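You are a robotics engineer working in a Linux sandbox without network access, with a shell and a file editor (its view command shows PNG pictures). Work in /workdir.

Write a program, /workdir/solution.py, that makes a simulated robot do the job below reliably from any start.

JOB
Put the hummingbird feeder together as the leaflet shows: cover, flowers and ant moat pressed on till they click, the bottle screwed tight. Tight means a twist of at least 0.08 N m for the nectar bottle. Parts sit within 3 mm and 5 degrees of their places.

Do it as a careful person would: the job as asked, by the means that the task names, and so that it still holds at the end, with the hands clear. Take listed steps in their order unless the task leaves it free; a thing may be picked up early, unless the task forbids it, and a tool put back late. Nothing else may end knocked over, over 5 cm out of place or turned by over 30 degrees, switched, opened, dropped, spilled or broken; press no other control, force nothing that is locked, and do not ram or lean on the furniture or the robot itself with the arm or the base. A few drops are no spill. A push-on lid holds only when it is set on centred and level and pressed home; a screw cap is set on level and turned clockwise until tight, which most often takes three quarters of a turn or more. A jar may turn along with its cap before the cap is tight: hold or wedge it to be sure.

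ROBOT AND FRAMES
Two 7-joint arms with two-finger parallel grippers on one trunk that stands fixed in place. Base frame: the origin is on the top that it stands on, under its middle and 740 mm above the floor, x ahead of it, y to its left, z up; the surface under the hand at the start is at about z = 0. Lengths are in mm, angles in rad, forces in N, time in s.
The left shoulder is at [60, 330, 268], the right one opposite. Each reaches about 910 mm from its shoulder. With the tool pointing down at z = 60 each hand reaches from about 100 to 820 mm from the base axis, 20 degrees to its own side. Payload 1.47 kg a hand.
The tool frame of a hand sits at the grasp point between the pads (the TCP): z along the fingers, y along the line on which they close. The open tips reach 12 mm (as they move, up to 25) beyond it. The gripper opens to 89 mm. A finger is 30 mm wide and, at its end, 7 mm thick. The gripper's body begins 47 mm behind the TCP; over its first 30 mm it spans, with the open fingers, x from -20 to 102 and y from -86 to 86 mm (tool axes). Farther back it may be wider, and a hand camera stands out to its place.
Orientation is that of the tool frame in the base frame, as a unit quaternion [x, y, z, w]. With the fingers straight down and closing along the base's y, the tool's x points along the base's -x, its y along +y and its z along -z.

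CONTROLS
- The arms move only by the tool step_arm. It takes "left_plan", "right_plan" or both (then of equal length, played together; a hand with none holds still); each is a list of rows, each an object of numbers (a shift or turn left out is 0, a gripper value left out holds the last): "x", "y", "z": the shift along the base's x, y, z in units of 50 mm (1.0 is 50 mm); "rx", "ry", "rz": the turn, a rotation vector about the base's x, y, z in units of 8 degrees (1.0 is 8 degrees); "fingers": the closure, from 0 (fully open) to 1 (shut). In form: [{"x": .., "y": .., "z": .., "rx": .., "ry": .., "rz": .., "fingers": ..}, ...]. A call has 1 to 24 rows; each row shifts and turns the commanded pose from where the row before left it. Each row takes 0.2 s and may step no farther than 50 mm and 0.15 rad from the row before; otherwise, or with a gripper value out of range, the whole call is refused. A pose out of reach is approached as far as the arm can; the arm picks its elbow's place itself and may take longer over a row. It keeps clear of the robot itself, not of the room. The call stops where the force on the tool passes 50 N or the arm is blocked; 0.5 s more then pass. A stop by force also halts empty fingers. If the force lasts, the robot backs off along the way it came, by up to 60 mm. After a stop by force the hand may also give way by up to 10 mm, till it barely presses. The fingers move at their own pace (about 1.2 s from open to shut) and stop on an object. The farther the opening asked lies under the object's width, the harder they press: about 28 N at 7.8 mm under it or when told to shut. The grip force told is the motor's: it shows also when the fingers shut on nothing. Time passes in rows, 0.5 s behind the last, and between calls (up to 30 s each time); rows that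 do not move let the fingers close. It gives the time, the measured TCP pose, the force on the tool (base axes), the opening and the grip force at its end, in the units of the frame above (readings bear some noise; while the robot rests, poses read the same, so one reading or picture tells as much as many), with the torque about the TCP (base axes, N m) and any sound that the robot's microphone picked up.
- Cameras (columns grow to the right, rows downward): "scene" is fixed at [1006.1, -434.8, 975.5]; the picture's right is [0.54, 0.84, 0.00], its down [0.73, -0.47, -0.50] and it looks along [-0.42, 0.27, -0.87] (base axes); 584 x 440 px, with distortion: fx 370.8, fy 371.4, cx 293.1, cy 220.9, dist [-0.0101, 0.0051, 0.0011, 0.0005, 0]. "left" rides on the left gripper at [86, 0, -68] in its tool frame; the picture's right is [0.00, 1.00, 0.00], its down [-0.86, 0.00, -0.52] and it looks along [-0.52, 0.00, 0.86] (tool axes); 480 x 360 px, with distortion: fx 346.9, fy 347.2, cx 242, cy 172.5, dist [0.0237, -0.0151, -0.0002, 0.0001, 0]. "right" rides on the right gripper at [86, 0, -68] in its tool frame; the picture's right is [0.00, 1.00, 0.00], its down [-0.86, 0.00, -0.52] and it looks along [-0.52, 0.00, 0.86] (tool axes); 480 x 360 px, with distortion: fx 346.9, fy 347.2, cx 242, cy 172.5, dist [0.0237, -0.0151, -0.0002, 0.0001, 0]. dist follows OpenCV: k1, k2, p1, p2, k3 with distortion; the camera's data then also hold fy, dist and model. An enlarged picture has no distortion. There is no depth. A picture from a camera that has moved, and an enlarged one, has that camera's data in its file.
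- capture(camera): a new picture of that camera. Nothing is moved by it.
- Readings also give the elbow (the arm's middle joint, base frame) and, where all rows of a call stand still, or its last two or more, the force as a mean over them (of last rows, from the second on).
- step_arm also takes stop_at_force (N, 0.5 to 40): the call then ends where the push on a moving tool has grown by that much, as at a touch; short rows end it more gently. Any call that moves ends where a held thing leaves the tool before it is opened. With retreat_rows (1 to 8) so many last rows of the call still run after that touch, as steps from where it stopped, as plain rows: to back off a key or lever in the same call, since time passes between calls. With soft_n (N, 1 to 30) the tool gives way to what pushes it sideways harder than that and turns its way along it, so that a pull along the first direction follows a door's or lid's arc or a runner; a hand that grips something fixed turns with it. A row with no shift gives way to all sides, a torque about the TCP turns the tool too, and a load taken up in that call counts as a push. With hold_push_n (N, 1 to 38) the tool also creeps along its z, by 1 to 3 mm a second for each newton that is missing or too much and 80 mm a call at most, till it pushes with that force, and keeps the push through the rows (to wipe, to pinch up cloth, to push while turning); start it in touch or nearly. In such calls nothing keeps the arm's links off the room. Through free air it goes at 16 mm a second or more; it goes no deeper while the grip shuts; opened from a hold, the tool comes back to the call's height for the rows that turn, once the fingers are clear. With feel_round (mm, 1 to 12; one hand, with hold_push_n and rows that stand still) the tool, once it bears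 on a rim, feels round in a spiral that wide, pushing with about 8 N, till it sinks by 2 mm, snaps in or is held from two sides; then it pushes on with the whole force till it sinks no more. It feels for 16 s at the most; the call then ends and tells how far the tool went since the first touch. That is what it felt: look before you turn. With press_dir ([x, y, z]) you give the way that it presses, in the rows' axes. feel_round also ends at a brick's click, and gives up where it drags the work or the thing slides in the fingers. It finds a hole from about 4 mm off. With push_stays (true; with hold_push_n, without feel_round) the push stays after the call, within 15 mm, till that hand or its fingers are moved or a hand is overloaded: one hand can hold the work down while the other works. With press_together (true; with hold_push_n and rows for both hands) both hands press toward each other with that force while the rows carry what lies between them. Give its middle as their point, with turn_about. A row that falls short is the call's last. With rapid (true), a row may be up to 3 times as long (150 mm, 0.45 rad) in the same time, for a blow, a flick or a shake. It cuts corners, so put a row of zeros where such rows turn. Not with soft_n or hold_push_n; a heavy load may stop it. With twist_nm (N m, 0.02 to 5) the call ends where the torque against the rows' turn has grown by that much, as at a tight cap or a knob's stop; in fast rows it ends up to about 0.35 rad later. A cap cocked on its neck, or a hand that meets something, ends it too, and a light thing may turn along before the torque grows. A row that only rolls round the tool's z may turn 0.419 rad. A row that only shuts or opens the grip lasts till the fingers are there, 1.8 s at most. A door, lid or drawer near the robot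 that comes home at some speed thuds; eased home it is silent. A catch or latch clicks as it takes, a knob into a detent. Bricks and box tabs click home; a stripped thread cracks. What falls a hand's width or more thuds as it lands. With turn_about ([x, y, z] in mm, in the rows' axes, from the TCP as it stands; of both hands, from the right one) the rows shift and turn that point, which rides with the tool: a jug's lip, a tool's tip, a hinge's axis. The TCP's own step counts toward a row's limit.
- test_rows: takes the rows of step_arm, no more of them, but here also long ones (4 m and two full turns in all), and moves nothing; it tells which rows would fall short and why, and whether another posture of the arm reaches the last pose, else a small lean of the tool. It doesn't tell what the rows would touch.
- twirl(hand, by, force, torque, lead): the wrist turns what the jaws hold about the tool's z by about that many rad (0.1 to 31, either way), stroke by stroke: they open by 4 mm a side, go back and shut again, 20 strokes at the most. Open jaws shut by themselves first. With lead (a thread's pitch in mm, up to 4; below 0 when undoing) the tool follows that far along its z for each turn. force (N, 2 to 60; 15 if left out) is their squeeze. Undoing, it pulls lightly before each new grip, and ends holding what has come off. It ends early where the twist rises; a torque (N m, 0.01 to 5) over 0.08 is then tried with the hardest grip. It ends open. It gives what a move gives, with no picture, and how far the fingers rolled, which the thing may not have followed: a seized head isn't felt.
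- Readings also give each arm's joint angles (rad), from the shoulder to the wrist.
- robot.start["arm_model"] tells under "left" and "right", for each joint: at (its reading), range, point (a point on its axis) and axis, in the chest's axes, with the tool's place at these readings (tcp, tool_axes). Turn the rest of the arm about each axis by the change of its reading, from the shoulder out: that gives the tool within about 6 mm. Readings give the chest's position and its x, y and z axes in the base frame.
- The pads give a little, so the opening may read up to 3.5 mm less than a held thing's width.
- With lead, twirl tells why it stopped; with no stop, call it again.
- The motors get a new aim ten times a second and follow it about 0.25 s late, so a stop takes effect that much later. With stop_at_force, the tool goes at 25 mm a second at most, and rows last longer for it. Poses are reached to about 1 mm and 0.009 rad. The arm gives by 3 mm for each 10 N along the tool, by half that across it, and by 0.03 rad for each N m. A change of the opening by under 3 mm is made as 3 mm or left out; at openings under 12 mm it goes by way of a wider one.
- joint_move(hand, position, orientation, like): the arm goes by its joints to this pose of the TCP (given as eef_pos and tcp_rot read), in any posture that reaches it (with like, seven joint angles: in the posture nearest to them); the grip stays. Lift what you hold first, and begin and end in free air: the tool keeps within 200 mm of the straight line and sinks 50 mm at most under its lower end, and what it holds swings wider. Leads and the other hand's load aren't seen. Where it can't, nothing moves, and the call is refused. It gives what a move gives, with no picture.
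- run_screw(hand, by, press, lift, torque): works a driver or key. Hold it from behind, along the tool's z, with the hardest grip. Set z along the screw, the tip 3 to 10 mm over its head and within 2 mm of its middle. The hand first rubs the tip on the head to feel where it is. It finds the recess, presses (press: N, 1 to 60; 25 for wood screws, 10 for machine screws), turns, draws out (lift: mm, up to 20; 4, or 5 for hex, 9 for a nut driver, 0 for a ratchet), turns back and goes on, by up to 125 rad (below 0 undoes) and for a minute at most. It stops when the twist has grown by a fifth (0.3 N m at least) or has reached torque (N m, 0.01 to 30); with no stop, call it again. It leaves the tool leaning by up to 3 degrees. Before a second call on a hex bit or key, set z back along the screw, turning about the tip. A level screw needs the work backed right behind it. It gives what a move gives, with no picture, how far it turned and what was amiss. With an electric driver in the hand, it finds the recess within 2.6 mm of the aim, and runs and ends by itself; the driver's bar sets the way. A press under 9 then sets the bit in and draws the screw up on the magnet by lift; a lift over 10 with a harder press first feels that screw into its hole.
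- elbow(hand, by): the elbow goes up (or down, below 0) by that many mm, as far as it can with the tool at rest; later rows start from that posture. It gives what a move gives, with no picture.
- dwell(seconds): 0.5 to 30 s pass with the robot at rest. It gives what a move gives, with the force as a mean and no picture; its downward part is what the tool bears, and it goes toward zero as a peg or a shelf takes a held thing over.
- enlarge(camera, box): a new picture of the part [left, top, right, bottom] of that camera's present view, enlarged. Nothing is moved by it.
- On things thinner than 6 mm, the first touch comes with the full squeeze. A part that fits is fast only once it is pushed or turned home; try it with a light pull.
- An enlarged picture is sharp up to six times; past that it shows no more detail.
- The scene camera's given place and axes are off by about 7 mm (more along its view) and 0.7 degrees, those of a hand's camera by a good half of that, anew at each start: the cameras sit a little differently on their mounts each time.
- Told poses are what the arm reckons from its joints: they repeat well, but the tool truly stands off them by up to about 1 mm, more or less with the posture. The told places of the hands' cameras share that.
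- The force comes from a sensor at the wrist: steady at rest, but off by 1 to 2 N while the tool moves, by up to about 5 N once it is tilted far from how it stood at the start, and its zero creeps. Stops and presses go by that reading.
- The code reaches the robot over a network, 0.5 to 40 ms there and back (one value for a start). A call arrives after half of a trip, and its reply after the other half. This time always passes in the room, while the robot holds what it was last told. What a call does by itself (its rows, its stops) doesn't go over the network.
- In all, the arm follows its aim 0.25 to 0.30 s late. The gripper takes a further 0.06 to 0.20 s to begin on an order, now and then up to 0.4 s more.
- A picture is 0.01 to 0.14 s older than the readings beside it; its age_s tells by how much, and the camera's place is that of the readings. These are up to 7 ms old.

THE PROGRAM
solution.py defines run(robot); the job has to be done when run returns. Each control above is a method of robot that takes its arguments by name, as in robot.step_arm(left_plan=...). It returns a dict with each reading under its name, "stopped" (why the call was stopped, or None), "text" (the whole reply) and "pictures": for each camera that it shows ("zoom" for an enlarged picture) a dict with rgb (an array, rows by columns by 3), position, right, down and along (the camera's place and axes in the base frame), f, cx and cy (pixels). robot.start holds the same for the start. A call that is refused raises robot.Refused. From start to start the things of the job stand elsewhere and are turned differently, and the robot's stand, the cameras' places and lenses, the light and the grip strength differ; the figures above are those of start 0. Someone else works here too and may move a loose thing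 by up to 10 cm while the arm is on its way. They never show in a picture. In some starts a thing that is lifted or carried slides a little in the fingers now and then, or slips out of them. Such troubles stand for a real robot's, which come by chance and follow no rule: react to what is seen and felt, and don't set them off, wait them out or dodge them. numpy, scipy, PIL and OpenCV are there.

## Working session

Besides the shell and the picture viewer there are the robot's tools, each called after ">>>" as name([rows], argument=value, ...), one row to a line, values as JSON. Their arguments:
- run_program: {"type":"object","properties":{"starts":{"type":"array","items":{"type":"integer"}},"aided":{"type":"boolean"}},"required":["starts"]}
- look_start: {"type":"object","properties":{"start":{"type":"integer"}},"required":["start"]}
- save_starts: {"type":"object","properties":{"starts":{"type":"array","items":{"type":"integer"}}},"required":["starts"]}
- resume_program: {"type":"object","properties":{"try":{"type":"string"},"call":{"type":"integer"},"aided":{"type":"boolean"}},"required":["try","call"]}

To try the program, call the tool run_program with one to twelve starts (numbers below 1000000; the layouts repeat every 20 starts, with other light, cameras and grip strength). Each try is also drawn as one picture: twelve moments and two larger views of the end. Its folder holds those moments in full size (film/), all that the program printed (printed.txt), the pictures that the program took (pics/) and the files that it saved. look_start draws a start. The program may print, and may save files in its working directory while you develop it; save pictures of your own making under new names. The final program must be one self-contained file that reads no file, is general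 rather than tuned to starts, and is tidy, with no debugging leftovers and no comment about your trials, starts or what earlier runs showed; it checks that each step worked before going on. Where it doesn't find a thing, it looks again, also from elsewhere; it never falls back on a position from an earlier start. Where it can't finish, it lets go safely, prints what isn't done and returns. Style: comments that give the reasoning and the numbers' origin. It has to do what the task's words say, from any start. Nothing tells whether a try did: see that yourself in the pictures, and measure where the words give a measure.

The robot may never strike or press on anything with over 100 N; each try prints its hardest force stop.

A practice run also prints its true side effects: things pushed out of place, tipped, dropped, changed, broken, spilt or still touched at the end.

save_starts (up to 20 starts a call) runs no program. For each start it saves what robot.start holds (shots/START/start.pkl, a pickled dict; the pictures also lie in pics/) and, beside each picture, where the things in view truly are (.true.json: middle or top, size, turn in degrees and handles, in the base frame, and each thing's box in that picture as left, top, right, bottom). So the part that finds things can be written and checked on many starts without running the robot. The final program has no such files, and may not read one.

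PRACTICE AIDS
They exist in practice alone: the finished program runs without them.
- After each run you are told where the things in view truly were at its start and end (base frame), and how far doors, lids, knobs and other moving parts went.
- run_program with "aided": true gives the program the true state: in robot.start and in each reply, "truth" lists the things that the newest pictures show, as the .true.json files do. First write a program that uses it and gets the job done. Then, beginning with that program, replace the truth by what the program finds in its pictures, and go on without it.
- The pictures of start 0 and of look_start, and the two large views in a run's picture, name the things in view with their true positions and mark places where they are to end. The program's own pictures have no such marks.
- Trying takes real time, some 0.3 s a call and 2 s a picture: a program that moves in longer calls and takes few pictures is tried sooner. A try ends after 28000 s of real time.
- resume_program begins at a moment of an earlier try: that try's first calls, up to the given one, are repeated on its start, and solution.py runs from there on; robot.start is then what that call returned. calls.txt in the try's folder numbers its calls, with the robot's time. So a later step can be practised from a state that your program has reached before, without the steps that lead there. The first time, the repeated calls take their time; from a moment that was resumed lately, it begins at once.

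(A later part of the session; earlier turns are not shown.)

```bash
cd /workdir && cat src/50_table.py src/40_rig.py
```

```text
# ---------------------------------------------------------------- keeping track of the parts

# Where each hand's camera surveys from, 540 mm up (x, y outward, heading in degrees): ahead, out
# to its own side, back at the robot's feet and across the middle.
SURVEY_STOPS = (400, 250, 12), (370, 250, 100), (590, 260, 180), (380, 400, -90)
NOT_SURVEYED = np.array([[0, 0, 5000, 290.0]])  # higher than the leaflet
SPOTS = np.array([(x, y, 0.0) for x in range(100, 720, 15) for y in range(-450, 451, 15)])


class Part:
    """One thing on the table. Its pose is None while it is missing, and rough till a close view
    bears it out."""

    def __init__(self, kind):
        self.kind, self.shape, self.name = kind, kind.shape, kind.name
        self.pose = self.view = None
        self.last_place = None  # where it was before it went missing
        self.missed_at = []  # where it was looked for in vain
        self.seen_from = []  # the directions of the close looks so far
        self.misses = []  # the hands and grips that were tried on it
        self.tries = self.doubts = 0

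    @property
    def place(self):
        return self.shape.middle(self.pose)

    def doubt(self, why):
        """A picture that doesn't bear the part out stops the work on it. But the light may be at
        fault, so each third time the fingers' touch has to do."""
        self.doubts += 1
        if self.doubts % 3:
            raise Failed(f'the {self.name} {why}')


class Table:
    """Where the parts are, loose or mounted in the feeder, and how they are found again."""

    def __init__(self, rig):
        self.rig, self.leaflet = rig, None
        names = ('basin', 'ring', 'cover', 'bottle', 'moat', 'board') + ('flower',) * 4
        self.parts = [Part(KINDS[name]) for name in names]
        self.basin, self.ring, self.cover, self.bottle, self.moat, self.board = self.parts[:6]
        self.flowers = self.parts[6:]
        self.frame = np.zeros(3), np.eye(3)  # the feeder's foot, with x toward a port of the cover
        self.mounted = {}  # for each part in the feeder, where its foot is in that frame
        self.standing_room = [(0, 0)] + [SHOULDER[hand][:2] for hand in HANDS]

    @property
    def anchor(self):
        """The mounted part that shows best where the feeder is."""
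        return [part for part in (self.basin, self.ring, self.cover) if part in self.mounted][-1]

    def note(self, part, pose, view=None):
        """Records a pose, with the view that bears it out. The feeder moves with a mounted part."""
        if part in self.mounted and pose is not None:
            rotation = self.frame[1]
            if part is self.cover and view is not None:
                # The cover looks the same each quarter turn; the nearest keeps the ports' order.
                turned = azimuth(pose[1][:, 0] @ rotation)
                rotation = turn(((turned + np.pi / 4) % (np.pi / 2) - np.pi / 4) * Z) @ rotation
            self.frame = pose[0] * (1, 1, 0), rotation
            for each, seat in self.mounted.items():
                self.mount(each, seat)
            return
        part.pose, part.view = pose, view
        if pose is not None:
            self.rig.obstacles[part] = part.shape.columns(pose) + (view is None) * vec(0, 0, 5, 5)
        elif part not in self.mounted:
            self.rig.obstacles.pop(part, None)
        if view is not None:
            # Whoever laid the part there had room for a hand round it.
            self.rig.free.append((*part.place[:2], 150))

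    def mount(self, part, seat):
        self.mounted[part] = seat
        part.pose = compose(self.frame, (seat, np.eye(3)))
        self.rig.obstacles[part] = part.shape.columns(part.pose)

    def unmount(self, part):
        del self.mounted[part]
        self.note(part, part.pose)

    def seats(self, part):
        """Where a part can go, in the feeder's frame: on the axis, or in a port that is free."""
        if part not in self.flowers:
            return [part.kind.seat * Z]
        return [port + part.kind.seat * Z for port in PORTS
                if all(length((seat - port)[:2]) > 1 for seat in self.mounted.values())]

    def place_of(self, seat):
        return self.frame[0] + self.frame[1] @ seat

    def floors(self, part):
        """A function that gives the heights on which the part can lie at a place."""
        def heights(place):
            if part in self.mounted:
                return [self.mounted[part][2]]
            raised = []  # heights, each with how far inside its edge the place is
            if self.board.pose is not None and part is not self.board:
                local = (place - self.board.pose[0]) @ self.board.pose[1]
                raised.append((12.0, (vec(172.5, 35) - np.abs(local[:2])).min()))
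            if self.cover in self.mounted:
                raised.append((43.0, 63 - length((place - self.frame[0])[:2])))
            for seat in self.seats(part) if self.mounted else ():
                apart = length((place - self.place_of(seat))[:2])
                raised.append((seat[2] + part.kind.loose, -apart / 2))
            return ([height for height, inside in raised if inside > -10]
                    + [0.0] * all(inside < 10 for _, inside in raised))
        return heights

    def spot_costs(self, places, part, room, ignored=None):
        """How bad places are for setting a part down with room mm round its middle. Both hands
        should get there with the fingers down, and turn all round without meeting what is tall."""
        columns = np.vstack([each for thing, each in self.rig.obstacles.items()
                             if thing is not part and thing is not ignored])
        beside = np.linalg.norm(places[:, None, :2] - columns[:, :2], axis=-1) - columns[:, 2]
        known = np.array(self.standing_room, float)
        shortfalls = (
            (room - beside.min(1, initial=room), 12),
            (part.shape.size / 2 + 10 - beside.min(1, initial=room), 1),
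            (175 - beside[:, columns[:, 3] > 100].min(1, initial=175), 15),
            (240 - np.linalg.norm(places, axis=1), 15),  # the mast
            (50 + outside_by(known[outline_of(known)], places[:, :2]), 20),  # the table's edge
            *((np.abs(from_shoulder(hand, places) - 445) - 155, 25) for hand in HANDS))
        return sum(np.maximum(short, 0) / per_unit for short, per_unit in shortfalls)

    def free_spot(self, part, near, room):
        """The best place a little way from a given one, and its cost."""
        away = np.linalg.norm((SPOTS - near)[:, :2], axis=1)
        costs = self.spot_costs(SPOTS, part, room) + np.abs(away - 70) / 1000
        return SPOTS[costs.argmin()], costs.min()

    def survey(self):
        """Looks over all that the arms can reach, in stereo pairs that also show what is tall."""
        rig, pairs = self.rig, []
        rig.obstacles.setdefault('tall', NOT_SURVEYED)
        for hand in sorted(HANDS, key=lambda each: each in rig.parked):
            rig.use(hand)
            stops = [(vec(x, y * outward(hand), 540), np.radians(way * outward(hand)))
                     for x, y, way in SURVEY_STOPS]
            while stops:
                poses = [camera_pose(at, heading(way + aside) * 0.62 - Z * 0.79)
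                         for at, way in stops for aside in (0, 0.25, -0.25)]
                ways = [[shifted(pose, side * 30 * pose[1][:, 1]) for side in sides]
                        for pose in poses for sides in ((1, -1), (-1, 1))]
                try:
                    choice = rig.reach(hand, ways, np.tile([0, 0, 0.6, 0.6, 0.6, 0.6], len(stops)))
                except NoWay:
                    break  # the other stops overlap these
                rig.calibrate(hand)
                first = rig.capture(hand)
                rig.line(hand, ways[choice][1])
                pairs.append((first, rig.capture(hand)))
                del stops[choice // 6]
        if not pairs:
            raise Failed('no camera gets a view of the table')
        if not self.mounted:
            self.leaflet, rig.obstacles['tall'] = tall_things(pairs)
            if self.leaflet is not None:
                self.standing_room += [corner[:2] for corner in self.leaflet[:2]]
        return [view for pair in pairs for view in pair]

    def take_stock(self):
        views = self.survey()
        self.spot(views, [part for part in self.parts if part.pose is None])
        if self.board.pose is not None:
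            sockets = self.board.place + SOCKETS @ self.board.pose[1].T
            views.sort(key=lambda view: -view.shows(sockets).sum() * view.pixels_per_mm(sockets[1]))
            self.refine_board(views[:3], (14, 10, 6, 4, 3))

    def refine_board(self, views, reaches):
        (at, rotation), slack = self.board.pose, (10, 10, 0.2, 0.002, 0.002, 0.05)
        pose, share = best_of(fit(BOARD, (at, rotation @ turn(end * Z)), views, slack, reaches)
                              for end in (0, np.pi))
        if share > self.board.kind.enough:
            self.note(self.board, pose, views[0])

    def spot(self, views, parts, bounds=REACHED):
        """Gives each missing part the best place in the views that nothing else explains."""
        alike = {part.shape.colour for part in parts if part not in self.mounted}
        for view in views:
            for each in self.mounted:
                if each.shape.colour in alike and each.pose is not None:
                    view.hide(each.shape, each.pose, 6)
        top = TopView(views, self.leaflet, *bounds)
        if self.mounted:
            top.vouch_for(self.frame[0], 100)
        places = {kind: top.places(kind.pattern, kind.half) for kind in {each.kind for each in parts}}
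        for part in parts:
            def merit(found):
                score, place, _ = found
                for each in self.parts:
                    if (each.pose is not None and each not in self.mounted
                            and each.shape.colour == part.shape.colour
                            and length((each.place - place)[:2]) < each.shape.size / 2):
                        score -= 1 if each.kind is part.kind or each.view is not None else 0.3
                return score - self.is_mounted_at(part, place, 45)

            def rank(found):
                return merit(found) - 0.25 * sum(length((at - found[1])[:2]) < 30 for at in part.missed_at)

            best = max((found for found in places[part.kind] if merit(found) > 0.33), key=rank, default=None)
            if best is not None:
                self.guess(part, best[1], turn(best[2] * Z) @ part.kind.rests[0][0])
                self.standing_room.append(best[1][:2])

    def is_mounted_at(self, part, place, within):
        """Whether another part of its kind sits in the feeder there. To pull at that one would lift
        the whole feeder."""
        return any(each.kind is part.kind and each is not part and length((self.place_of(seat) - place)[:2]) < within
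                   for each, seat in self.mounted.items())

    def guess(self, part, place, rotation):
        self.note(part, part.shape.standing(rotation, place, max(self.floors(part)(place))))

    def look_at(self, place, distance, spread, shunned=()):
        """Aims an empty hand's camera at a place. Returns the hand and the side it looks from."""
        for hand in self.rig.free_hands(place):
            self.rig.use(hand)
            for farther in (1, 1.5, 2.2):
                try:
                    return hand, self.rig.aim(hand, place, distance * farther, spread, shunned)
                except NoWay:
                    continue
        raise NoWay('no camera gets a view of that place')

    def searches(self, part):
        """Views in which to seek a missing part, each with the corners of what they show well: twice
        from higher up over its last place, then of the whole table, for a few guesses."""
        sides = []
        for _ in range(0 if part.last_place is None else 2):
            hand, side = self.look_at(part.last_place, 400, 100, sides)
            sides.append(side)
            yield [self.rig.capture(hand)], (part.last_place[:2] - 330, part.last_place[:2] + 330)
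        yield from [(self.survey(), REACHED)] * 4

    def locate(self, part):
        """Looks closely at a part, and seeks it if it isn't where it was."""
        if part.pose is not None:
            part.last_place = part.place * (1, 1, 0)
            if self.study(part):
                return
        if part in self.flowers and any(each in self.mounted for each in self.flowers):
            self.locate(self.cover)  # to tell it from those in the feeder, which may have shifted
        for views, bounds in self.searches(part):
            self.spot(views, [part], bounds)
            if part.pose is not None and self.study(part):
                return
        raise Failed(f'the {part.name} is nowhere to be seen')

    def study(self, part):
        """Takes a close look at a part, and at what lies so near that the fingers must mind it."""
        size = part.shape.size
        hand, side = self.look_at(part.place, 165 + 0.55 * size, size / 2, part.seen_from[-2:])
        part.seen_from.append(side)
        if not self.identify(part, hand):
            part.missed_at.append(part.place)
            self.note(part, None)
            return False
        for each in self.parts:
            if each.pose is not None and each.view is None and each not in self.mounted:
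                columns = self.rig.obstacles[each]
                gaps = np.linalg.norm(columns[:, :2] - part.place[:2], axis=1) - columns[:, 2]
                if gaps.min() < size / 2 + 30:
                    self.identify(each, hand)
        return True

    def close_up(self, part, hand, margin):
        """A picture of a part without what stands before it, is mounted over it or looks like it."""
        view = self.rig.close_up(hand, part.place, part.shape.size + margin)
        order = list(self.mounted)
        rank = order.index(part) if part in order else len(order)
        for each in self.parts:
            if each is part or each.pose is None or (each.view is None and each not in order):
                continue
            if each.kind is part.kind or each in order[rank:]:
                view.hide(each.shape, each.pose)
            elif part not in order or each not in order:
                view.hide(each.shape, each.pose, before=part.place)
        return view

    def identify(self, part, hand):
        """Finds a part's pose anew in a picture from where the hand is."""
        view = self.close_up(part, hand, 60)
        if part is self.board:
            return self.refine_board([view], (8, 5, 3, 2))
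        pose, share = recognise(part.kind, view, part.place, self.floors(part))
        return self.accept(part, spokes_turned(pose, view) if part is self.ring else pose, share, view)

    def confirm(self, part, hand):
        """Sees that a loose part is still as it was, if enough of it shows from where the hand is."""
        view = self.close_up(part, hand, 50)
        return shown_share(part.shape, part.pose, view) < 0.35 or self.accept(
            part, *measure(part.shape, part.pose, view, self.floors(part)), view)

    def track(self, hand, held=None):
        """Measures where the feeder is now, looking past the part that the hand holds."""
        anchor = self.anchor
        if anchor.pose is None:
            return False
        view = self.close_up(anchor, hand, 20)
        if held is not None:
            view.hide(held.part.shape, compose(view.tool, held.pose))
        found = fit(anchor.shape, anchor.pose, [view], (6, 6, 0.3, 0.003, 0.003, 0.15),
                    (12, 8, 5, 3, 2, 1.2))
        return self.accept(anchor, *found, view)

    def accept(self, part, pose, share, view):
        good = share > part.kind.enough and not self.is_mounted_at(part, part.shape.middle(pose), 22)
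        if good:
            self.note(part, pose, view)
        return good


# ---------------------------------------------------------------- moving and looking

# In transit the hand stays over all that may lie on the table unseen.
UNSEEN = np.array([[0, 0, 5000, 45.0]])


def other(hand):
    return 'left' if hand == 'right' else 'right'


def outward(hand):
    return np.sign(SHOULDER[hand][1])


def from_shoulder(hand, places):
    return np.linalg.norm((places - SHOULDER[hand])[..., :2], axis=-1)


def camera_pose(at, along):
    """The tool pose that puts its camera at a place, looking along a way, with the picture level."""
    along = unit(along)
    right = unit(np.cross(Z, along))
    return compose((at, np.c_[right, np.cross(along, right), along]), invert(CAMERA_MOUNT))


def drawn_back(pose, by):
    return shifted(pose, -by * pose[1][:, 2])


class Rig:
    """The robot with its latest readings and what is known to be in its way. One arm works at a
    time; the other waits, folded up high."""

    def __init__(self, robot):
        self.robot, self.now, self.parked = robot, dict(robot.start), set()
        self.clicked = False  # whether a click was heard since a part was last brought to its seat
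        self.correction = {hand: NO_CORRECTION for hand in HANDS}
        self.calibration = {hand: 0.0 for hand in HANDS}
        self.mount = {hand: compose(invert(self.pose(hand)), told_pose(robot.start['pictures'][hand]))
                      for hand in HANDS}
        self.load = {hand: NO_BALLS for hand in HANDS}
        self.waiting = {hand: self.balls(hand)[:5] for hand in HANDS}  # each arm as last parked
        self.trail = {hand: [] for hand in HANDS}  # the postures that each arm has gone through
        self.obstacles = {}
        # No wall stands within these discs (x, y, radius): round the mast, round the arms' feet,
        # which need this room to turn, round the hands as they started and straight ahead.
        self.free = [(0, 0, 125), (480, 0, 250)]
        for hand in HANDS:
            self.free += [(*SHOULDER[hand][:2], 190), (*self.pose(hand)[0][:2], 120), (400, 300 * outward(hand), 200)]

    def call(self, control, **arguments):
        reply = getattr(self.robot, control)(**arguments)
        self.now.update(reply)
        self.clicked |= 'snap' in str(reply.get('heard'))
        return reply

    def pose(self, hand):
        return np.array(self.now[hand + '_eef_pos']), Rotation.from_quat(self.now[hand + '_tcp_rot']).as_matrix()

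    def joints(self, hand):
        return np.array(self.now[hand + '_joint angles'])

    def width(self, hand):
        return self.now[hand + '_gripper_width']

    def twist(self, hand):
        return self.now[hand + '_wrist_torque'][2]

    def weight(self, hand):
        """What the hand bears at rest, but for the sensor's offset."""
        return -self.call('dwell', seconds=0.5)[hand + '_force'][2]

    def balls(self, hand):
        (at, rotation), load = self.pose(hand), self.load[hand]
        return np.vstack([robot_balls(hand, self.joints(hand), self.width(hand)),
                          np.c_[at + load[:, :3] @ rotation.T, load[:, 3]]])

    def space(self, hand, width=None, without=None, extra=NO_BALLS, loaded=True, planning=False):
        """The room for one arm. For planning, the other arm counts as parked."""
        columns = [extra] + [each for thing, each in self.obstacles.items() if thing is not without]
        second = self.waiting[other(hand)] if planning else self.balls(other(hand))
        fixed = np.vstack([MAST_BALLS, second])
        return Space(hand, self.width(hand) if width is None else width, np.vstack(columns), fixed,
                     np.array(self.free, float), self.load[hand] if loaded else NO_BALLS)

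    def free_hands(self, place):
        """The empty hands, first the one that is handier for a place or is at work already."""
        return sorted((hand for hand in HANDS if not len(self.load[hand])), key=lambda hand: (
            max(abs(from_shoulder(hand, place) - 420), 130) + 100 * (hand in self.parked)))

    def use(self, hand):
        self.park(other(hand))
        self.parked.discard(hand)

    def park(self, hand):
        if hand not in self.parked:
            options = [(out, yaw) for out in (0.9, 0.45, 0.0) for yaw in around(6)]
            ways = [[(SHOULDER[hand] + 210 * heading(out * outward(hand)) + 290 * Z, turn(yaw * Z) @ DOWN)]
                    for out, yaw in options]
            self.reach(hand, ways, np.array([1 - out for out, _ in options]))
            self.parked.add(hand)
            self.waiting[hand] = self.balls(hand)

    def reach(self, hand, ways, extra_costs=0.0, space=None, least_gap=0.0):
        """Travels to the first pose of the cheapest of the ways and returns that way's index."""
        costs, joints = (space or self.space(hand)).postures(ways, self.joints(hand), least_gap)
        costs = costs + extra_costs
        order = [int(i) for i in np.argsort(costs) if np.isfinite(costs[i])]
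        for count, spare, search in ((4, 12, False), (1, 12, True), (4, 5, False), (3, 3, True)):
            for i in order[:count]:
                legs = self.space(hand, extra=UNSEEN).path(self.joints(hand), joints[i],
                                                           self.trail[hand][-6:], spare, search)
                if legs and all(self.leg(hand, each) for each in legs):
                    return i
        raise NoWay(f'the {hand} hand finds no way there')

    def leg(self, hand, joints, splits=2):
        """Goes by the joints to a posture. False if the robot refuses that."""
        position, rotation = tool_at(hand, joints)
        try:
            reply = self.call('joint_move', hand=hand, position=position.tolist(), like=joints.tolist(),
                              orientation=Rotation.from_matrix(rotation).as_quat().tolist())
        except self.robot.Refused:
            # A leg that bulges too far from the straight line is refused; its halves bulge less.
            middle = (self.joints(hand) + joints) / 2
            return splits > 0 and self.leg(hand, middle, splits - 1) and self.leg(hand, joints, splits - 1)
        if reply['stopped']:
            raise Failed(f'the {hand} arm was stopped: {reply["stopped"]}')
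        self.trail[hand].append(joints)
        return True

    def step(self, hand, rows, **options):
        """Plays rows and says why they were stopped, if they were."""
        return self.call('step_arm', **{hand + '_plan': rows}, **options)['stopped']

    def rows(self, hand, pose):
        at, rotation = self.pose(hand)
        shift, spin = pose[0] - at, turn_between(rotation, pose[1])
        count = int(np.ceil(max(length(shift) / 30, length(spin) / 0.12, 1)))
        values = np.r_[shift / 50, np.degrees(spin) / 8] / count
        return [dict(zip(('x', 'y', 'z', 'rx', 'ry', 'rz'), values.tolist()))] * min(count, 24)

    def line(self, hand, pose):
        stopped = self.step(hand, self.rows(hand, pose))
        if stopped:
            raise Failed(f'the {hand} arm was stopped: {stopped}')

    def feel(self, hand, pose, force=3.5):
        """Goes straight to a pose unless it touches something. Returns how far short it ended."""
        self.step(hand, self.rows(hand, pose), stop_at_force=force)
        return length(pose[0] - self.pose(hand)[0])

    def push(self, hand, force):
        """Bears straight down with a force, which lasts till the next move."""
        self.step(hand, [{}] * 2, hold_push_n=force, press_dir=[0, 0, -1])

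    def roll(self, hand, angle, step, **options):
        """Turns the hand about the upright, clockwise from above, in rows of at most step rad."""
        count = min(int(abs(angle) / step) + 1, 24)
        return self.step(hand, [{'rz': -np.degrees(np.clip(angle / count, -step, step)) / 8}] * count, **options)

    def spin(self, hand):
        """The last joint's angle, counted clockwise from above when the fingers point down."""
        return self.joints(hand)[6] * SENSE[hand][6]

    def free_roll(self, hand, without):
        """The least and the most spin to which the hand can roll from where it is."""
        spins = np.linspace(-2.9, 2.9, 59)
        joints = np.tile(self.joints(hand), (len(spins), 1))
        joints[:, 6] = spins * SENSE[hand][6]
        blocked = spins[self.space(hand, without=without).gaps(joints) < 3]
        first = blocked[blocked < self.spin(hand)].max(initial=-3.0) + 0.1
        last = blocked[blocked >= self.spin(hand)].min(initial=3.0) - 0.1
        if last - first < 1.9:
            raise NoWay(f'the {hand} hand has no room to turn')
        return first, last

    def fingers(self, hand, width):
        self.step(hand, [{'fingers': float(np.clip(1 - width / OPEN, 0, 1))}])

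    def view_of(self, hand, picture):
        return View(picture, hand, self.correction[hand], {each: self.balls(each) for each in HANDS},
                    self.mount[hand], self.width(hand))

    def capture(self, hand):
        return self.view_of(hand, self.call('capture', camera=hand)['pictures'][hand])

    def enlarge(self, hand, box):
        return self.view_of(hand, self.call('enlarge', camera=hand, box=[float(b) for b in box])['pictures']['zoom'])

    def close_up(self, hand, point, size):
        """An enlarged picture, at least size mm wide and high, round a point."""
        picture = self.robot.start['pictures'][hand]
        at, axes = compose(compose(self.pose(hand), self.mount[hand]), self.correction[hand])
        x, y, depth = (point - at) @ axes
        high, wide = picture['rgb'].shape[:2]
        half = vec(wide, high) / 2 * np.clip(picture['f'] * size / max(depth, 1) / high, 1 / 6, 1)
        middle = vec(picture['cx'], picture['cy']) + picture['f'] * vec(x, y) / max(depth, 1)
        middle = np.clip(middle, half, vec(wide, high) - half)
        view = self.enlarge(hand, np.r_[middle - half, middle + half])
        view.far = depth
        return view

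    def calibrate(self, hand):
        """Finds how the camera truly sits from where it shows the open fingers, which stand in the
        picture's lower corners. Before a dark background it is tried again at the next stop."""
        if self.calibration[hand] > 0.9 or self.width(hand) < OPEN - 2:
            return
        views = [self.enlarge(hand, box) for box in ((0, 210, 200, 360), (280, 210, 480, 360))]
        for view in views:
            view.robot_mask[:] = 0
        tool, camera = views[0].tool, (views[0].at, views[0].axes)
        # The camera may sit 10 mm off, but the fit only holds on to edges within about 3 mm.
        steps = (0, 4, -4, 8, -8)
        for off in sorted((vec(right, 0, along) for right in steps for along in steps), key=length):
            seen, share = fit(fingers_shape(self.width(hand)), shifted(tool, camera[1] @ off), views,
                              (4, 4, 4, 0.005, 0.005, 0.005), (7, 5, 3, 2, 1, 0.6), tool[1])
            if share > self.calibration[hand]:
                self.calibration[hand] = share
                self.correction[hand] = compose(invert(views[0].told), compose(tool, compose(invert(seen), camera)))
            if share > 0.9:
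                return

    def aim(self, hand, point, distance, spread, shunned=()):
        """Puts the camera at a distance from a point, with a free sight of all within spread mm of
        it, and if it can not from the shunned directions."""
        sides = np.array([heading(yaw) * np.cos(up) + Z * np.sin(up) for yaw in around(12) for up in (1.3, 1.05, 0.8, 0.55)])
        space = self.space(hand)
        steps = np.linspace(0.3, 0.9, 9)
        sight = point + distance * steps[:, None] * sides[:, None]
        widths = spread * (1 - steps)
        blocked = -np.minimum(space.room_gaps(sight, widths), ball_gaps(sight, widths, np.vstack([space.fixed, self.balls(hand)[:5]])))
        costs = 2 * np.abs(np.arcsin(sides[:, 2]) - 1.05) + 0.15 * np.clip(blocked, 0, 40)
        for side in shunned:
            costs += 1.5 * (sides @ side > 0.85)
        return sides[self.reach(hand, [[camera_pose(point + side * distance, -side)] for side in sides], costs, least_gap=12)]
```

```bash
cd /workdir && cat src/10_base.py src/20_arm.py src/30_view.py
```

```text
"""Assembles the hummingbird feeder in the leaflet's order: ring, cover, flowers, bottle, moat.

Lengths are mm and angles rad. A pose is a pair (position, 3x3 rotation) in the base frame.
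"""
from dataclasses import dataclass, replace
from functools import cached_property

import cv2
import numpy as np
from scipy.spatial.transform import Rotation

X, Y, Z = np.eye(3)
HANDS = ('left', 'right')
DOWN = np.diag([-1.0, 1.0, -1.0])  # fingers down, closing along y, camera on the robot's side
OPEN = 89.0


class Failed(Exception):
    """A step did not work; it may be tried again."""


class NoWay(Failed):
    """No clear posture or path was found."""


def vec(*values):
    return np.array(values, float)


def unit(v):
    return v / (np.linalg.norm(v, axis=-1, keepdims=True) + 1e-12)


def length(v):
    return float(np.linalg.norm(v))


def turn(rotvec):
    return Rotation.from_rotvec(rotvec).as_matrix()


def turn_between(start, end):
    return Rotation.from_matrix(end @ start.T).as_rotvec()


def heading(angle):
    return vec(np.cos(angle), np.sin(angle), 0)


def azimuth(v):
    return float(np.arctan2(v[1], v[0]))


def angle_between(a, b):
    return float(np.arccos(np.clip(unit(a) @ unit(b), -1, 1)))


def swing(a, b):
    """The smallest rotation that takes direction a to direction b."""
    axis = np.cross(a, b)
    if length(axis) < 1e-9:
        axis = np.cross(a, X if abs(a[0]) < 0.9 else Y)
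    return turn(unit(axis) * angle_between(a, b))


def around(count, start=0.0):
    return start + np.arange(count) * 2 * np.pi / count


def compose(a, b):
    return a[0] + a[1] @ b[0], a[1] @ b[1]


def invert(a):
    return -a[1].T @ a[0], a[1].T


def shifted(pose, by):
    return pose[0] + by, pose[1]


def best_of(fits):
    return max(fits, key=lambda each: each[1])


def tip_reach(width):
    """How far the finger tips stand beyond the TCP: they swing on 55 mm links, from 12 mm
    when open to 25 mm when nearly shut."""
    return np.sqrt(55.0 ** 2 - (width / 2 - 9.0) ** 2) - 30.0


# ---------------------------------------------------------------- arm model and path planning

# The chain of robot.start["arm_model"] with all joints turned back to zero: joints 1, 3, 5, 7
# turn about their link's z, the others about y. The left arm counts the z joints backward.
SHOULDER = {'left': vec(60, 330, 268), 'right': vec(60, -330, 268)}
SENSE = {'left': vec(-1, 1, -1, 1, -1, 1, -1), 'right': np.ones(7)}
LINKS = np.array([[0, 0, 0], [0, 0, 0], [0, 0, 293], [52.5, 0, 0], [-77.5, 0, 342.5], [0, 0, 0],
                  [-76, 0, 97]])
FLANGE_TO_TCP = 149.8
# The joints' ranges less 0.1 rad. Joint 4 also stays bent: the arm does not stretch fully.
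JOINT_LOW = vec(-2.95, -1.92, -2.95, 0.73, -2.95, -1.56, -2.95)
JOINT_HIGH = vec(2.95, 1.96, 2.95, 3.06, 2.95, 3.0, 2.95)
ELBOW_SWINGS = (0, 0.5, -0.5, 1.0, -1.0, 1.5, -1.5)

# Balls that fill the left arm's outline as the scene camera shows it: link, x, y, z, radius.
# The right arm is its mirror image.
ARM_BALLS = np.array([
    (0, 0, 0, -240, 62), (0, 0, 0, -170, 50), (0, 0, 0, -115, 50), (0, 0, 0, -60, 50),
    (0, 0, 10, 0, 55), (1, 0, -80, 0, 56), (1, 0, -76, 65, 53), (1, 0, -55, 125, 50),
    (1, 0, 0, 150, 48), (2, 0, 0, -90, 48), (2, 25, 0, -45, 48), (2, 52, -10, 0, 54),
    (3, 0, 76, 0, 54), (3, -35, 70, 45, 51), (3, -70, 55, 95, 47), (3, -77, 0, 115, 46),
    (3, -77, 0, 170, 43), (4, 0, 0, -120, 43), (4, 0, 45, -70, 40), (4, 0, 58, 0, 47),
    (5, 0, -20, 0, 47), (5, -76, 0, -5, 49), (5, -76, 0, 45, 47), (5, -76, 0, 90, 45)], float)
ARM_LINK = ARM_BALLS[:, 0].astype(int)
# The robot's camera mast on the base origin: foot, bracket, backward-leaning tube and head.
MAST_BALLS = np.array(
    [(0, 0, 20, 50), (0, 0, 60, 44), (30, 0, 100, 34), (-30, 0, 100, 36), (-80, 0, 100, 36),
     (-130, 0, 800, 85)] + [(-10 - 0.254 * h, 0, 110 + h, 26) for h in range(0, 640, 35)], float)
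NO_BALLS = np.zeros((0, 4))


def hand_balls(width):
    """Balls (x, y, z, radius) that fill the gripper and its camera, in the tool frame."""
    tip, half = tip_reach(width), width / 2
    balls = [(45, 0, -105, 16), (66, 0, -90, 14), (86, 0, -73, 23)]
    for side in (-1, 1):
        balls += [(0, 14 * side, -122, 40), (0, 18 * side, -84, 38),
                  (0, side * (38 + half * 0.6), tip - 70, 20), (0, side * (half + 20), tip - 46, 17)]
        for x in (-11.5, 0, 11.5):
            balls += [(x, side * (half + 3.5), tip - up, 3.7) for up in (3.7, 12, 22)]
        balls += [(0, side * (half + 7), tip - up, 8) for up in (16, 28)]
    return np.array(balls, float)


def chain(hand, joints):
    """Origins and rotations of the seven links for a batch of joint vectors."""
    joints = np.atleast_2d(joints) * SENSE[hand]
    at = np.tile(SHOULDER[hand], (len(joints), 1))
    rot = np.tile(np.eye(3), (len(joints), 1, 1))
    origins, rotations = [], []
    for i in range(7):
        at = at + rot @ LINKS[i]
        c, s = np.cos(joints[:, i, None]), np.sin(joints[:, i, None])
        x, y, z = rot[..., 0], rot[..., 1], rot[..., 2]
        rot = np.stack([c * x - s * z, y, s * x + c * z] if i % 2 else
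                       [c * x + s * y, c * y - s * x, z], -1)
        origins.append(at)
        rotations.append(rot)
    return np.stack(origins, 1), np.stack(rotations, 1)


def tool_of(origins, rotations):
    return origins[:, 6] + rotations[:, 6, :, 2] * FLANGE_TO_TCP, rotations[:, 6] * vec(-1, -1, 1)


def tool_at(hand, joints):
    position, rotation = tool_of(*chain(hand, joints))
    return position[0], rotation[0]


def arm_centres(hand, origins, rotations):
    offsets = ARM_BALLS[:, 1:4] * vec(1, np.sign(SHOULDER[hand][1]), 1)
    return origins[:, ARM_LINK] + np.einsum('nmij,mj->nmi', rotations[:, ARM_LINK], offsets)


def placed(balls, positions, rotations):
    return positions[:, None] + np.einsum('nij,mj->nmi', rotations, balls[:, :3])


def robot_balls(hand, joints, width):
    links = chain(hand, joints)
    gripper = hand_balls(width)
    return np.vstack([np.c_[arm_centres(hand, *links)[0], ARM_BALLS[:, 4]],
                      np.c_[placed(gripper, *tool_of(*links))[0], gripper[:, 3]]])


def first_postures(hand, positions, rotations, swings, flips):
    """Closed-form postures that ignore the wrist's 76 mm offset; Newton steps finish them."""
    wrist = positions - rotations[:, :, 2] * (FLANGE_TO_TCP + 97) - SHOULDER[hand]
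    far = np.clip(np.linalg.norm(wrist, axis=1), 170, 620)
    bend = 0.4 + np.arccos((far ** 2 - 297.7 ** 2 - 351.2 ** 2) / (2 * 297.7 * 351.2))
    out = 52.5 - 77.5 * np.cos(bend) + 342.5 * np.sin(bend)
    vx, vy = out * np.cos(swings), out * np.sin(swings)
    vz = 293 + 77.5 * np.sin(bend) + 342.5 * np.cos(bend)
    lean = np.arccos(np.clip(wrist[:, 2] / np.hypot(vx, vz), -0.95, 0.95)) - np.arctan2(vx, vz)
    joints = np.zeros((len(wrist), 7))
    joints[:, 0] = (np.arctan2(wrist[:, 1], wrist[:, 0])
                    - np.arctan2(vy, np.cos(lean) * vx + np.sin(lean) * vz))
    joints[:, 1], joints[:, 2], joints[:, 3] = lean, swings, bend
    rest = chain(hand, joints * SENSE[hand])[1][:, 3].transpose(0, 2, 1) @ (rotations * vec(-1, -1, 1))
    joints[:, 4] = np.arctan2(flips * rest[:, 1, 2], flips * rest[:, 0, 2])
    joints[:, 5] = flips * np.arccos(np.clip(rest[:, 2, 2], -1, 1))
    joints[:, 6] = np.arctan2(flips * rest[:, 2, 1], -flips * rest[:, 2, 0])
    return joints * SENSE[hand]


def solve_joints(hand, positions, rotations, joints):
    """Damped Newton steps with joint 3, the elbow's swing, held. Also says which rows arrived."""
    joints, moving = joints.copy(), [0, 1, 3, 4, 5, 6]
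    arrived, todo = np.zeros(len(joints), bool), np.arange(len(joints))
    for _ in range(25):
        origins, links = chain(hand, joints[todo])
        at, rot = tool_of(origins, links)
        error = np.c_[(positions[todo] - at) / 300, 0.5 * np.cross(rot, rotations[todo], axis=1).sum(2)]
        done = (np.abs(error).max(1) < 2e-4) & ((rot * rotations[todo]).sum((1, 2)) > 2.9)
        arrived[todo[done]] = True
        axes = np.stack([links[:, i, :, 2 - i % 2] * SENSE[hand][i] for i in moving], 1)
        slope = np.concatenate([np.cross(axes, at[:, None] - origins[:, moving]) / 300, axes], 2)
        step = np.linalg.solve(slope @ slope.transpose(0, 2, 1) + 1e-3 * np.eye(6),
                               slope @ error[..., None])[..., 0]
        step *= np.minimum(1, 0.4 / (np.abs(step).max(1, keepdims=True) + 1e-9))
        todo, step = todo[~done], step[~done]
        if not len(todo):
            break
        joints[np.ix_(todo, moving)] += step
    joints = (joints + np.pi) % (2 * np.pi) - np.pi
    return joints, arrived & (joints > JOINT_LOW).all(1) & (joints < JOINT_HIGH).all(1)


def ball_gaps(centres, radii, others):
    """Least gap of each row of balls to a fixed set of balls."""
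    squares = ((centres ** 2).sum(-1)[..., None] - 2 * centres @ others[:, :3].T
               + (others[:, :3] ** 2).sum(-1))
    return ((np.sqrt(np.maximum(squares, 0)) - others[:, 3]).min(-1) - radii).min(-1)


class Space:
    """What one arm must keep clear of, with its present opening and load.

    Things on the table are upright columns (x, y, radius, top). Walls are not measured: the arm
    stays inside a fence drawn round the places that are known to be free."""

    FENCE_WAYS = np.array([heading(a) for a in around(16)])

    def __init__(self, hand, width, columns, fixed, free_discs, load=NO_BALLS):
        self.hand, self.columns, self.fixed = hand, columns, fixed
        self.gripper = np.vstack([hand_balls(width), load])
        self.fence = (free_discs[:, :2] @ self.FENCE_WAYS[:, :2].T + free_discs[:, 2:]).max(0)

    def room_gaps(self, centres, radii):
        return self.each_gap(centres, radii).min(-1)

    def overlaps(self, positions, rotations):
        """How deep the tool and its load stand in things, summed over their balls."""
        gaps = self.each_gap(placed(self.gripper, positions, rotations), self.gripper[:, 3])
        return np.maximum(-gaps, 0).sum(-1)

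    def each_gap(self, centres, radii):
        gaps = np.minimum(centres[..., 2], (self.fence - centres @ self.FENCE_WAYS.T).min(-1)) - radii
        for tall in (False, True):
            columns = self.columns[(self.columns[:, 3] > 70) == tall].astype('f4')
            low = centres[..., 2] - radii < columns[:, 3].max(initial=-99) + 40
            if len(columns) and low.any():
                at = centres[low].astype('f4')
                beside = np.hypot(at[:, :1] - columns[:, 0], at[:, 1:2] - columns[:, 1]) - columns[:, 2]
                above = at[:, 2:] - columns[:, 3]
                near = np.where((beside > 0) & (above > 0), np.hypot(beside, above),
                                np.maximum(beside, above)).min(1)
                gaps[low] = np.minimum(gaps[low], near - np.broadcast_to(radii, low.shape)[low])
        return gaps

    def tool_gaps(self, positions, rotations):
        centres, radii = placed(self.gripper, positions, rotations), self.gripper[:, 3]
        return np.minimum(self.room_gaps(centres, radii), ball_gaps(centres, radii, self.fixed) - 8)

    def arm_gaps(self, joints):
        """The links' gap to the room and to the robot itself, less 8 mm for the rough model."""
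        links = chain(self.hand, joints)
        centres, radii = arm_centres(self.hand, *links), ARM_BALLS[:, 4]
        gaps = np.minimum(self.room_gaps(centres[:, ARM_LINK > 1], radii[ARM_LINK > 1]),
                          ball_gaps(centres[:, ARM_LINK > 0], radii[ARM_LINK > 0], self.fixed))
        outer = np.concatenate([centres[:, ARM_LINK > 3], placed(self.gripper, *tool_of(*links))], 1)
        sizes = np.r_[radii[ARM_LINK > 3], self.gripper[:, 3]]
        for pick, own in ((slice(None), ARM_LINK < 2), (slice(-len(self.gripper), None), ARM_LINK == 3)):
            apart = np.linalg.norm(outer[:, pick, None] - centres[:, None, own], axis=-1) - radii[own]
            gaps = np.minimum(gaps, (apart.min(-1) - sizes[pick]).min(-1))
        return gaps - 8

    def gaps(self, joints):
        return np.minimum(self.arm_gaps(joints), self.tool_gaps(*tool_of(*chain(self.hand, joints))))

    def postures(self, ways, now=None, least_gap=0.0):
        """For ways (equally long lists of poses, gone through in straight lines) the cost and the
        first joint vector of the best posture of each; the cost is infinite where none is clear.
        The cost favours room to spare, a raised elbow, joints off their ends and little travel."""
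        positions = np.array([[pose[0] for pose in way] for way in ways])
        rotations = np.array([[pose[1] for pose in way] for way in ways])
        count, stops = positions.shape[:2]
        costs, best = np.full(count, np.inf), np.zeros((count, 7))
        room = self.tool_gaps(positions.reshape(-1, 3), rotations.reshape(-1, 3, 3)).reshape(count, stops)
        wrists = positions - rotations[..., 2] * (FLANGE_TO_TCP + 97) - SHOULDER[self.hand]
        usable = (room.min(1) >= least_gap) & (np.linalg.norm(wrists, axis=-1).max(1) < 720)
        way, swings, flips = (grid.ravel() for grid in np.meshgrid(np.flatnonzero(usable), ELBOW_SWINGS,
                                                                  (1.0, -1.0), indexing='ij'))
        if not len(way):
            return costs, best
        first = joints = first_postures(self.hand, positions[way, 0], rotations[way, 0], swings, flips)
        cost = 0.5 * swings ** 2 + 0.6 * (flips < 0) + 0.12 * np.clip(8 - room[way].min(1), 0, None)
        for stop in range(stops):
            reached, good = solve_joints(self.hand, positions[way, stop], rotations[way, stop], joints)
            if stop:
                good &= np.abs(reached - joints).max(1) < 1.0
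            way, cost, joints = way[good], cost[good], reached[good]
            first = first[good] if stop else joints
            if not len(way):
                return costs, best
            gaps = self.arm_gaps(joints)
            spare = np.minimum(joints - JOINT_LOW, JOINT_HIGH - joints).min(1)
            strain = 0.05 * np.clip(25 - gaps, 0, None) + 4 * np.clip(0.25 - spare, 0, None)
            cost = cost + np.where(gaps > 0, strain / stops, np.inf)
        if now is not None:
            travel = np.abs(first - now)
            cost = cost + 0.2 * travel.max(1) + 0.05 * travel.sum(1)
        for i in np.argsort(-cost):
            costs[way[i]], best[way[i]] = cost[i], first[i]
        return costs, best

    def path(self, start, goal, trail, spare, search):
        """Joint vectors whose straight joint-space legs are clear by spare mm, or None. It tries
        the direct way, ways over the top and back along the trail; with search set, any way."""
        at_ends = self.gaps(np.array([start, goal]))

        def free_share(a, b):
            steps = np.linspace(a, b, int(np.abs(b - a) @ vec(30, 30, 20, 20, 12, 12, 6)) + 3)
            # Right beside an end that itself has less to spare, less will do.
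            wanted = np.minimum.reduce([np.full(len(steps), float(spare))] + [
                gap - 3 + 20 * np.abs(steps - end).max(1) for gap, end in zip(at_ends, (start, goal))])
            for i in range(0, len(steps), 20):
                clear = self.gaps(steps[i:i + 20]) >= wanted[i:i + 20]
                if not clear.all():
                    return max(i + clear.argmin() - 1, 0) / (len(steps) - 1)
            return 1.0

        def raised(joints, by):
            at, rotation = tool_at(self.hand, joints)
            higher, good = solve_joints(self.hand, (at + by * Z)[None], rotation[None], joints[None])
            return list(higher[good])

        def shortened(nodes):
            legs, i = [], 0
            while i < len(nodes) - 1:
                i = next((j for j in range(len(nodes) - 1, i, -1)
                          if free_share(nodes[i], nodes[j]) == 1), None)
                if i is None:
                    return None
                legs.append(nodes[i])
            return legs

        if search:
            nodes = grown_path(start, goal, free_share)
            return nodes and shortened(nodes)
        for by, back in ((40, []), (110, []), (220, []), (110, trail[::-1])):
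            legs = shortened([start] + raised(start, by) + back + raised((start + goal) / 2, by)
                             + raised(goal, by) + [goal])
            if legs:
                return legs
        return None


def grown_path(start, goal, free_share):
    """Grows a tree from each end, one toward random postures and the other after it, till they
    meet. free_share(a, b) tells how much of the way from a to b is clear."""
    random = np.random.default_rng(0)
    low = np.maximum(np.minimum(start, goal) - 0.9, JOINT_LOW)
    high = np.minimum(np.maximum(start, goal) + 0.9, JOINT_HIGH)
    trees = [[start]], [[goal]]  # each node is kept as the whole branch that leads to it

    def grow(tree, aim, most):
        branch = min(tree, key=lambda each: length(each[-1] - aim))
        step = (aim - branch[-1]) * min(1, most / (length(aim - branch[-1]) + 1e-9))
        share = free_share(branch[-1], branch[-1] + step)
        if share == 1 or share * length(step) > 0.05:
            tree.append(branch + [branch[-1] + share * step])
        return tree[-1][-1]

    for round_ in range(300):
        leader, follower = trees[round_ % 2], trees[1 - round_ % 2]
        aim = random.uniform(low, high)
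        if round_ % 6 > 1:  # mostly plain postures, with the elbow up and the fingers down
            aim[[2, 4, 5]] = 0, 0, np.clip(np.pi - aim[1] - aim[3], JOINT_LOW[5], JOINT_HIGH[5])
        reached = grow(leader, aim, 0.8)
        if length(grow(follower, reached, np.inf) - reached) < 1e-6:
            return trees[0][-1] + trees[1][-1][-2::-1]
    return None


# ---------------------------------------------------------------- pictures

# A hand camera's nominal place and axes (right, down, along) in its tool frame.
CAMERA_MOUNT = vec(86.6, 0, -67.5), turn(-0.5437 * Y) @ turn(np.pi / 2 * Z)
NO_CORRECTION = np.zeros(3), np.eye(3)


def told_pose(picture):
    axes = np.c_[picture['right'], picture['down'], picture['along']]
    return np.array(picture['position'], float), Rotation.from_matrix(axes).as_matrix()


def outline_of(pixels):
    """Indices of the convex hull's corners, clockwise on the screen."""
    return cv2.convexHull(pixels.astype('f4'), returnPoints=False)[:, 0]


def fill(mask, pixels):
    cv2.fillConvexPoly(mask, np.round(np.clip(pixels[outline_of(pixels)], -3e4, 3e4)).astype('i4'), 1)


class View:
    """One picture of a hand's camera, freed of distortion, with the robot as it stood."""

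    def __init__(self, picture, hand, correction, balls, mount, width):
        self.hand, self.balls, self.width, self.colours = hand, balls, width, {}
        self.far = np.inf  # the distance of what it was taken for; nothing behind that can hide it
        self.told = told_pose(picture)
        self.tool = compose(self.told, invert(mount))
        self.at, self.axes = compose(self.told, correction)
        self.focal = vec(picture['f'], picture.get('fy', picture['f']))
        self.middle = vec(picture['cx'], picture['cy'])
        self.rgb = np.asarray(picture['rgb'], 'u1')
        self.size = np.array(self.rgb.shape[1::-1])
        if np.any(picture.get('dist', 0)):
            maps = cv2.initUndistortRectifyMap(self.lens(), np.array(picture['dist'], float), None,
                                               self.lens(), tuple(self.size), cv2.CV_32FC1)
            self.rgb = cv2.remap(self.rgb, *maps, cv2.INTER_CUBIC, borderMode=cv2.BORDER_REPLICATE)

    def lens(self):
        return np.vstack([np.c_[np.diag(self.focal), self.middle], Z])

    def depth(self, points):
        return (points - self.at) @ self.axes[:, 2]

    def project(self, points):
        local = (points - self.at) @ self.axes
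        return local[..., :2] / np.maximum(local[..., 2:], 5) * self.focal + self.middle

    def rays(self, pixels):
        flat = (np.asarray(pixels) - self.middle) / self.focal
        return np.concatenate([flat, np.ones(flat.shape[:-1] + (1,))], -1) @ self.axes.T

    def ground(self, pixels, height):
        rays = self.rays(pixels)
        return self.at + rays * (height - self.at[2]) / np.minimum(rays[..., 2:], -0.02)

    def pixels_per_mm(self, point):
        return self.focal[0] / max(self.depth(point), 20)

    def sample(self, image, pixels):
        pixels = pixels.astype('f4')
        return cv2.remap(image, pixels[..., 0], pixels[..., 1], cv2.INTER_LINEAR, borderMode=cv2.BORDER_REPLICATE)

    def shows(self, points, margin=3):
        """Whether points lie in the picture and off the robot."""
        pixels = self.project(points)
        inside = ((pixels >= margin) & (pixels < self.size - 1 - margin)).all(-1)
        column, row = np.moveaxis(np.where(inside[..., None], np.round(pixels), 0).astype(int), -1, 0)
        return inside & (self.robot_mask[row, column] == 0)

    @cached_property
    def robot_mask(self):
        """Where the robot may be. The camera's own fingers are drawn exactly, the rest as balls."""
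        mask = np.zeros(self.rgb.shape[:2], 'u1')
        for piece in fingers_shape(self.width).pieces:
            fill(mask, self.project(self.tool[0] + piece @ self.tool[1].T))
        grow = 2 * int(0.7 * self.pixels_per_mm(self.tool[0])) + 3
        mask = cv2.dilate(mask, np.ones((grow, grow), 'u1'))
        balls = [MAST_BALLS] + [self.balls[hand][:8 if hand == self.hand else None] for hand in HANDS]
        for *centre, radius in np.vstack(balls):
            if radius + 10 < self.depth(centre) < self.far + radius / 2:
                ring = circle(radius, 0, 12) @ swing(Z, centre - self.at).T
                fill(mask, self.project(centre + ring))
        return mask

    @cached_property
    def logs(self):
        """Log colours, in which a colour cast is a mere offset. The 12 tames the grain in the dark."""
        return np.log(cv2.GaussianBlur(self.rgb.astype('f4'), (0, 0), 0.8) + 12)

    def tints(self, logs):
        """Magenta against green, and green against blue, both zero on the grey that prevails."""
        mix = np.array([[1, 0], [-2, 1], [1, -1]], 'f4')
        grey = (np.abs(self.logs @ mix) < (0.2, 0.35)).all(-1) & (self.logs[..., 1] > np.log(60))
        tints = logs @ mix
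        return np.moveaxis(tints - (np.median(tints[grey], axis=0) if grey.sum() > 500 else 0), -1, 0)

    def yellowness(self):
        """Strong light bleaches yellow to the tint of wood. So the camera's squeeze of the
        highlights is undone, and brightness counts too, by weights that part the two best."""
        logs = self.logs - np.log(277 - np.exp(self.logs))
        magenta, yellow = self.tints(logs)
        return np.minimum(1.2 * yellow - 1.05 * magenta + 0.7 * logs[..., 1] - 1.3, 2 * yellow - 0.3)

    def colour(self, name):
        """How much each pixel looks like a colour, from 0 to 1. The divisors are what the palest,
        gleaming spots of a thing of that colour still reach."""
        if name not in self.colours:
            magenta, yellow = self.tints(self.logs)
            light = self.logs.max(-1)
            dark = np.percentile(light, 80) - light
            self.colours[name] = np.clip({
                'dark': lambda: dark / 3,
                'red': lambda: magenta / 0.6,
                'yellow': self.yellowness,
                'pink': lambda: magenta / 0.12 * (magenta < 0.7) * (yellow > -0.2) * (dark < 1),
                'wood': lambda: (magenta + 2 * yellow - 0.1) / 0.3 * (magenta < 0.1),
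                'grey': lambda: (np.abs(magenta) < 0.12) * (np.abs(yellow) < 0.2) * 1.0,
            }[name](), 0, 1).astype('f4')
        return self.colours[name]

    def hide(self, shape, pose, margin=1.5, before=None):
        """Takes what a thing covers out of the picture: all of it, or its pieces before a point."""
        for piece in shape.screens:
            points = pose[0] + piece @ pose[1].T
            middle = points.mean(0)
            if self.depth(middle) > 20 and (before is None or (
                    points[:, 2].max() > before[2] + 3 and (middle - before)[:2] @ (self.at - before)[:2] > 0)):
                fill(self.robot_mask, self.project(points + margin * unit(points - middle)))
```

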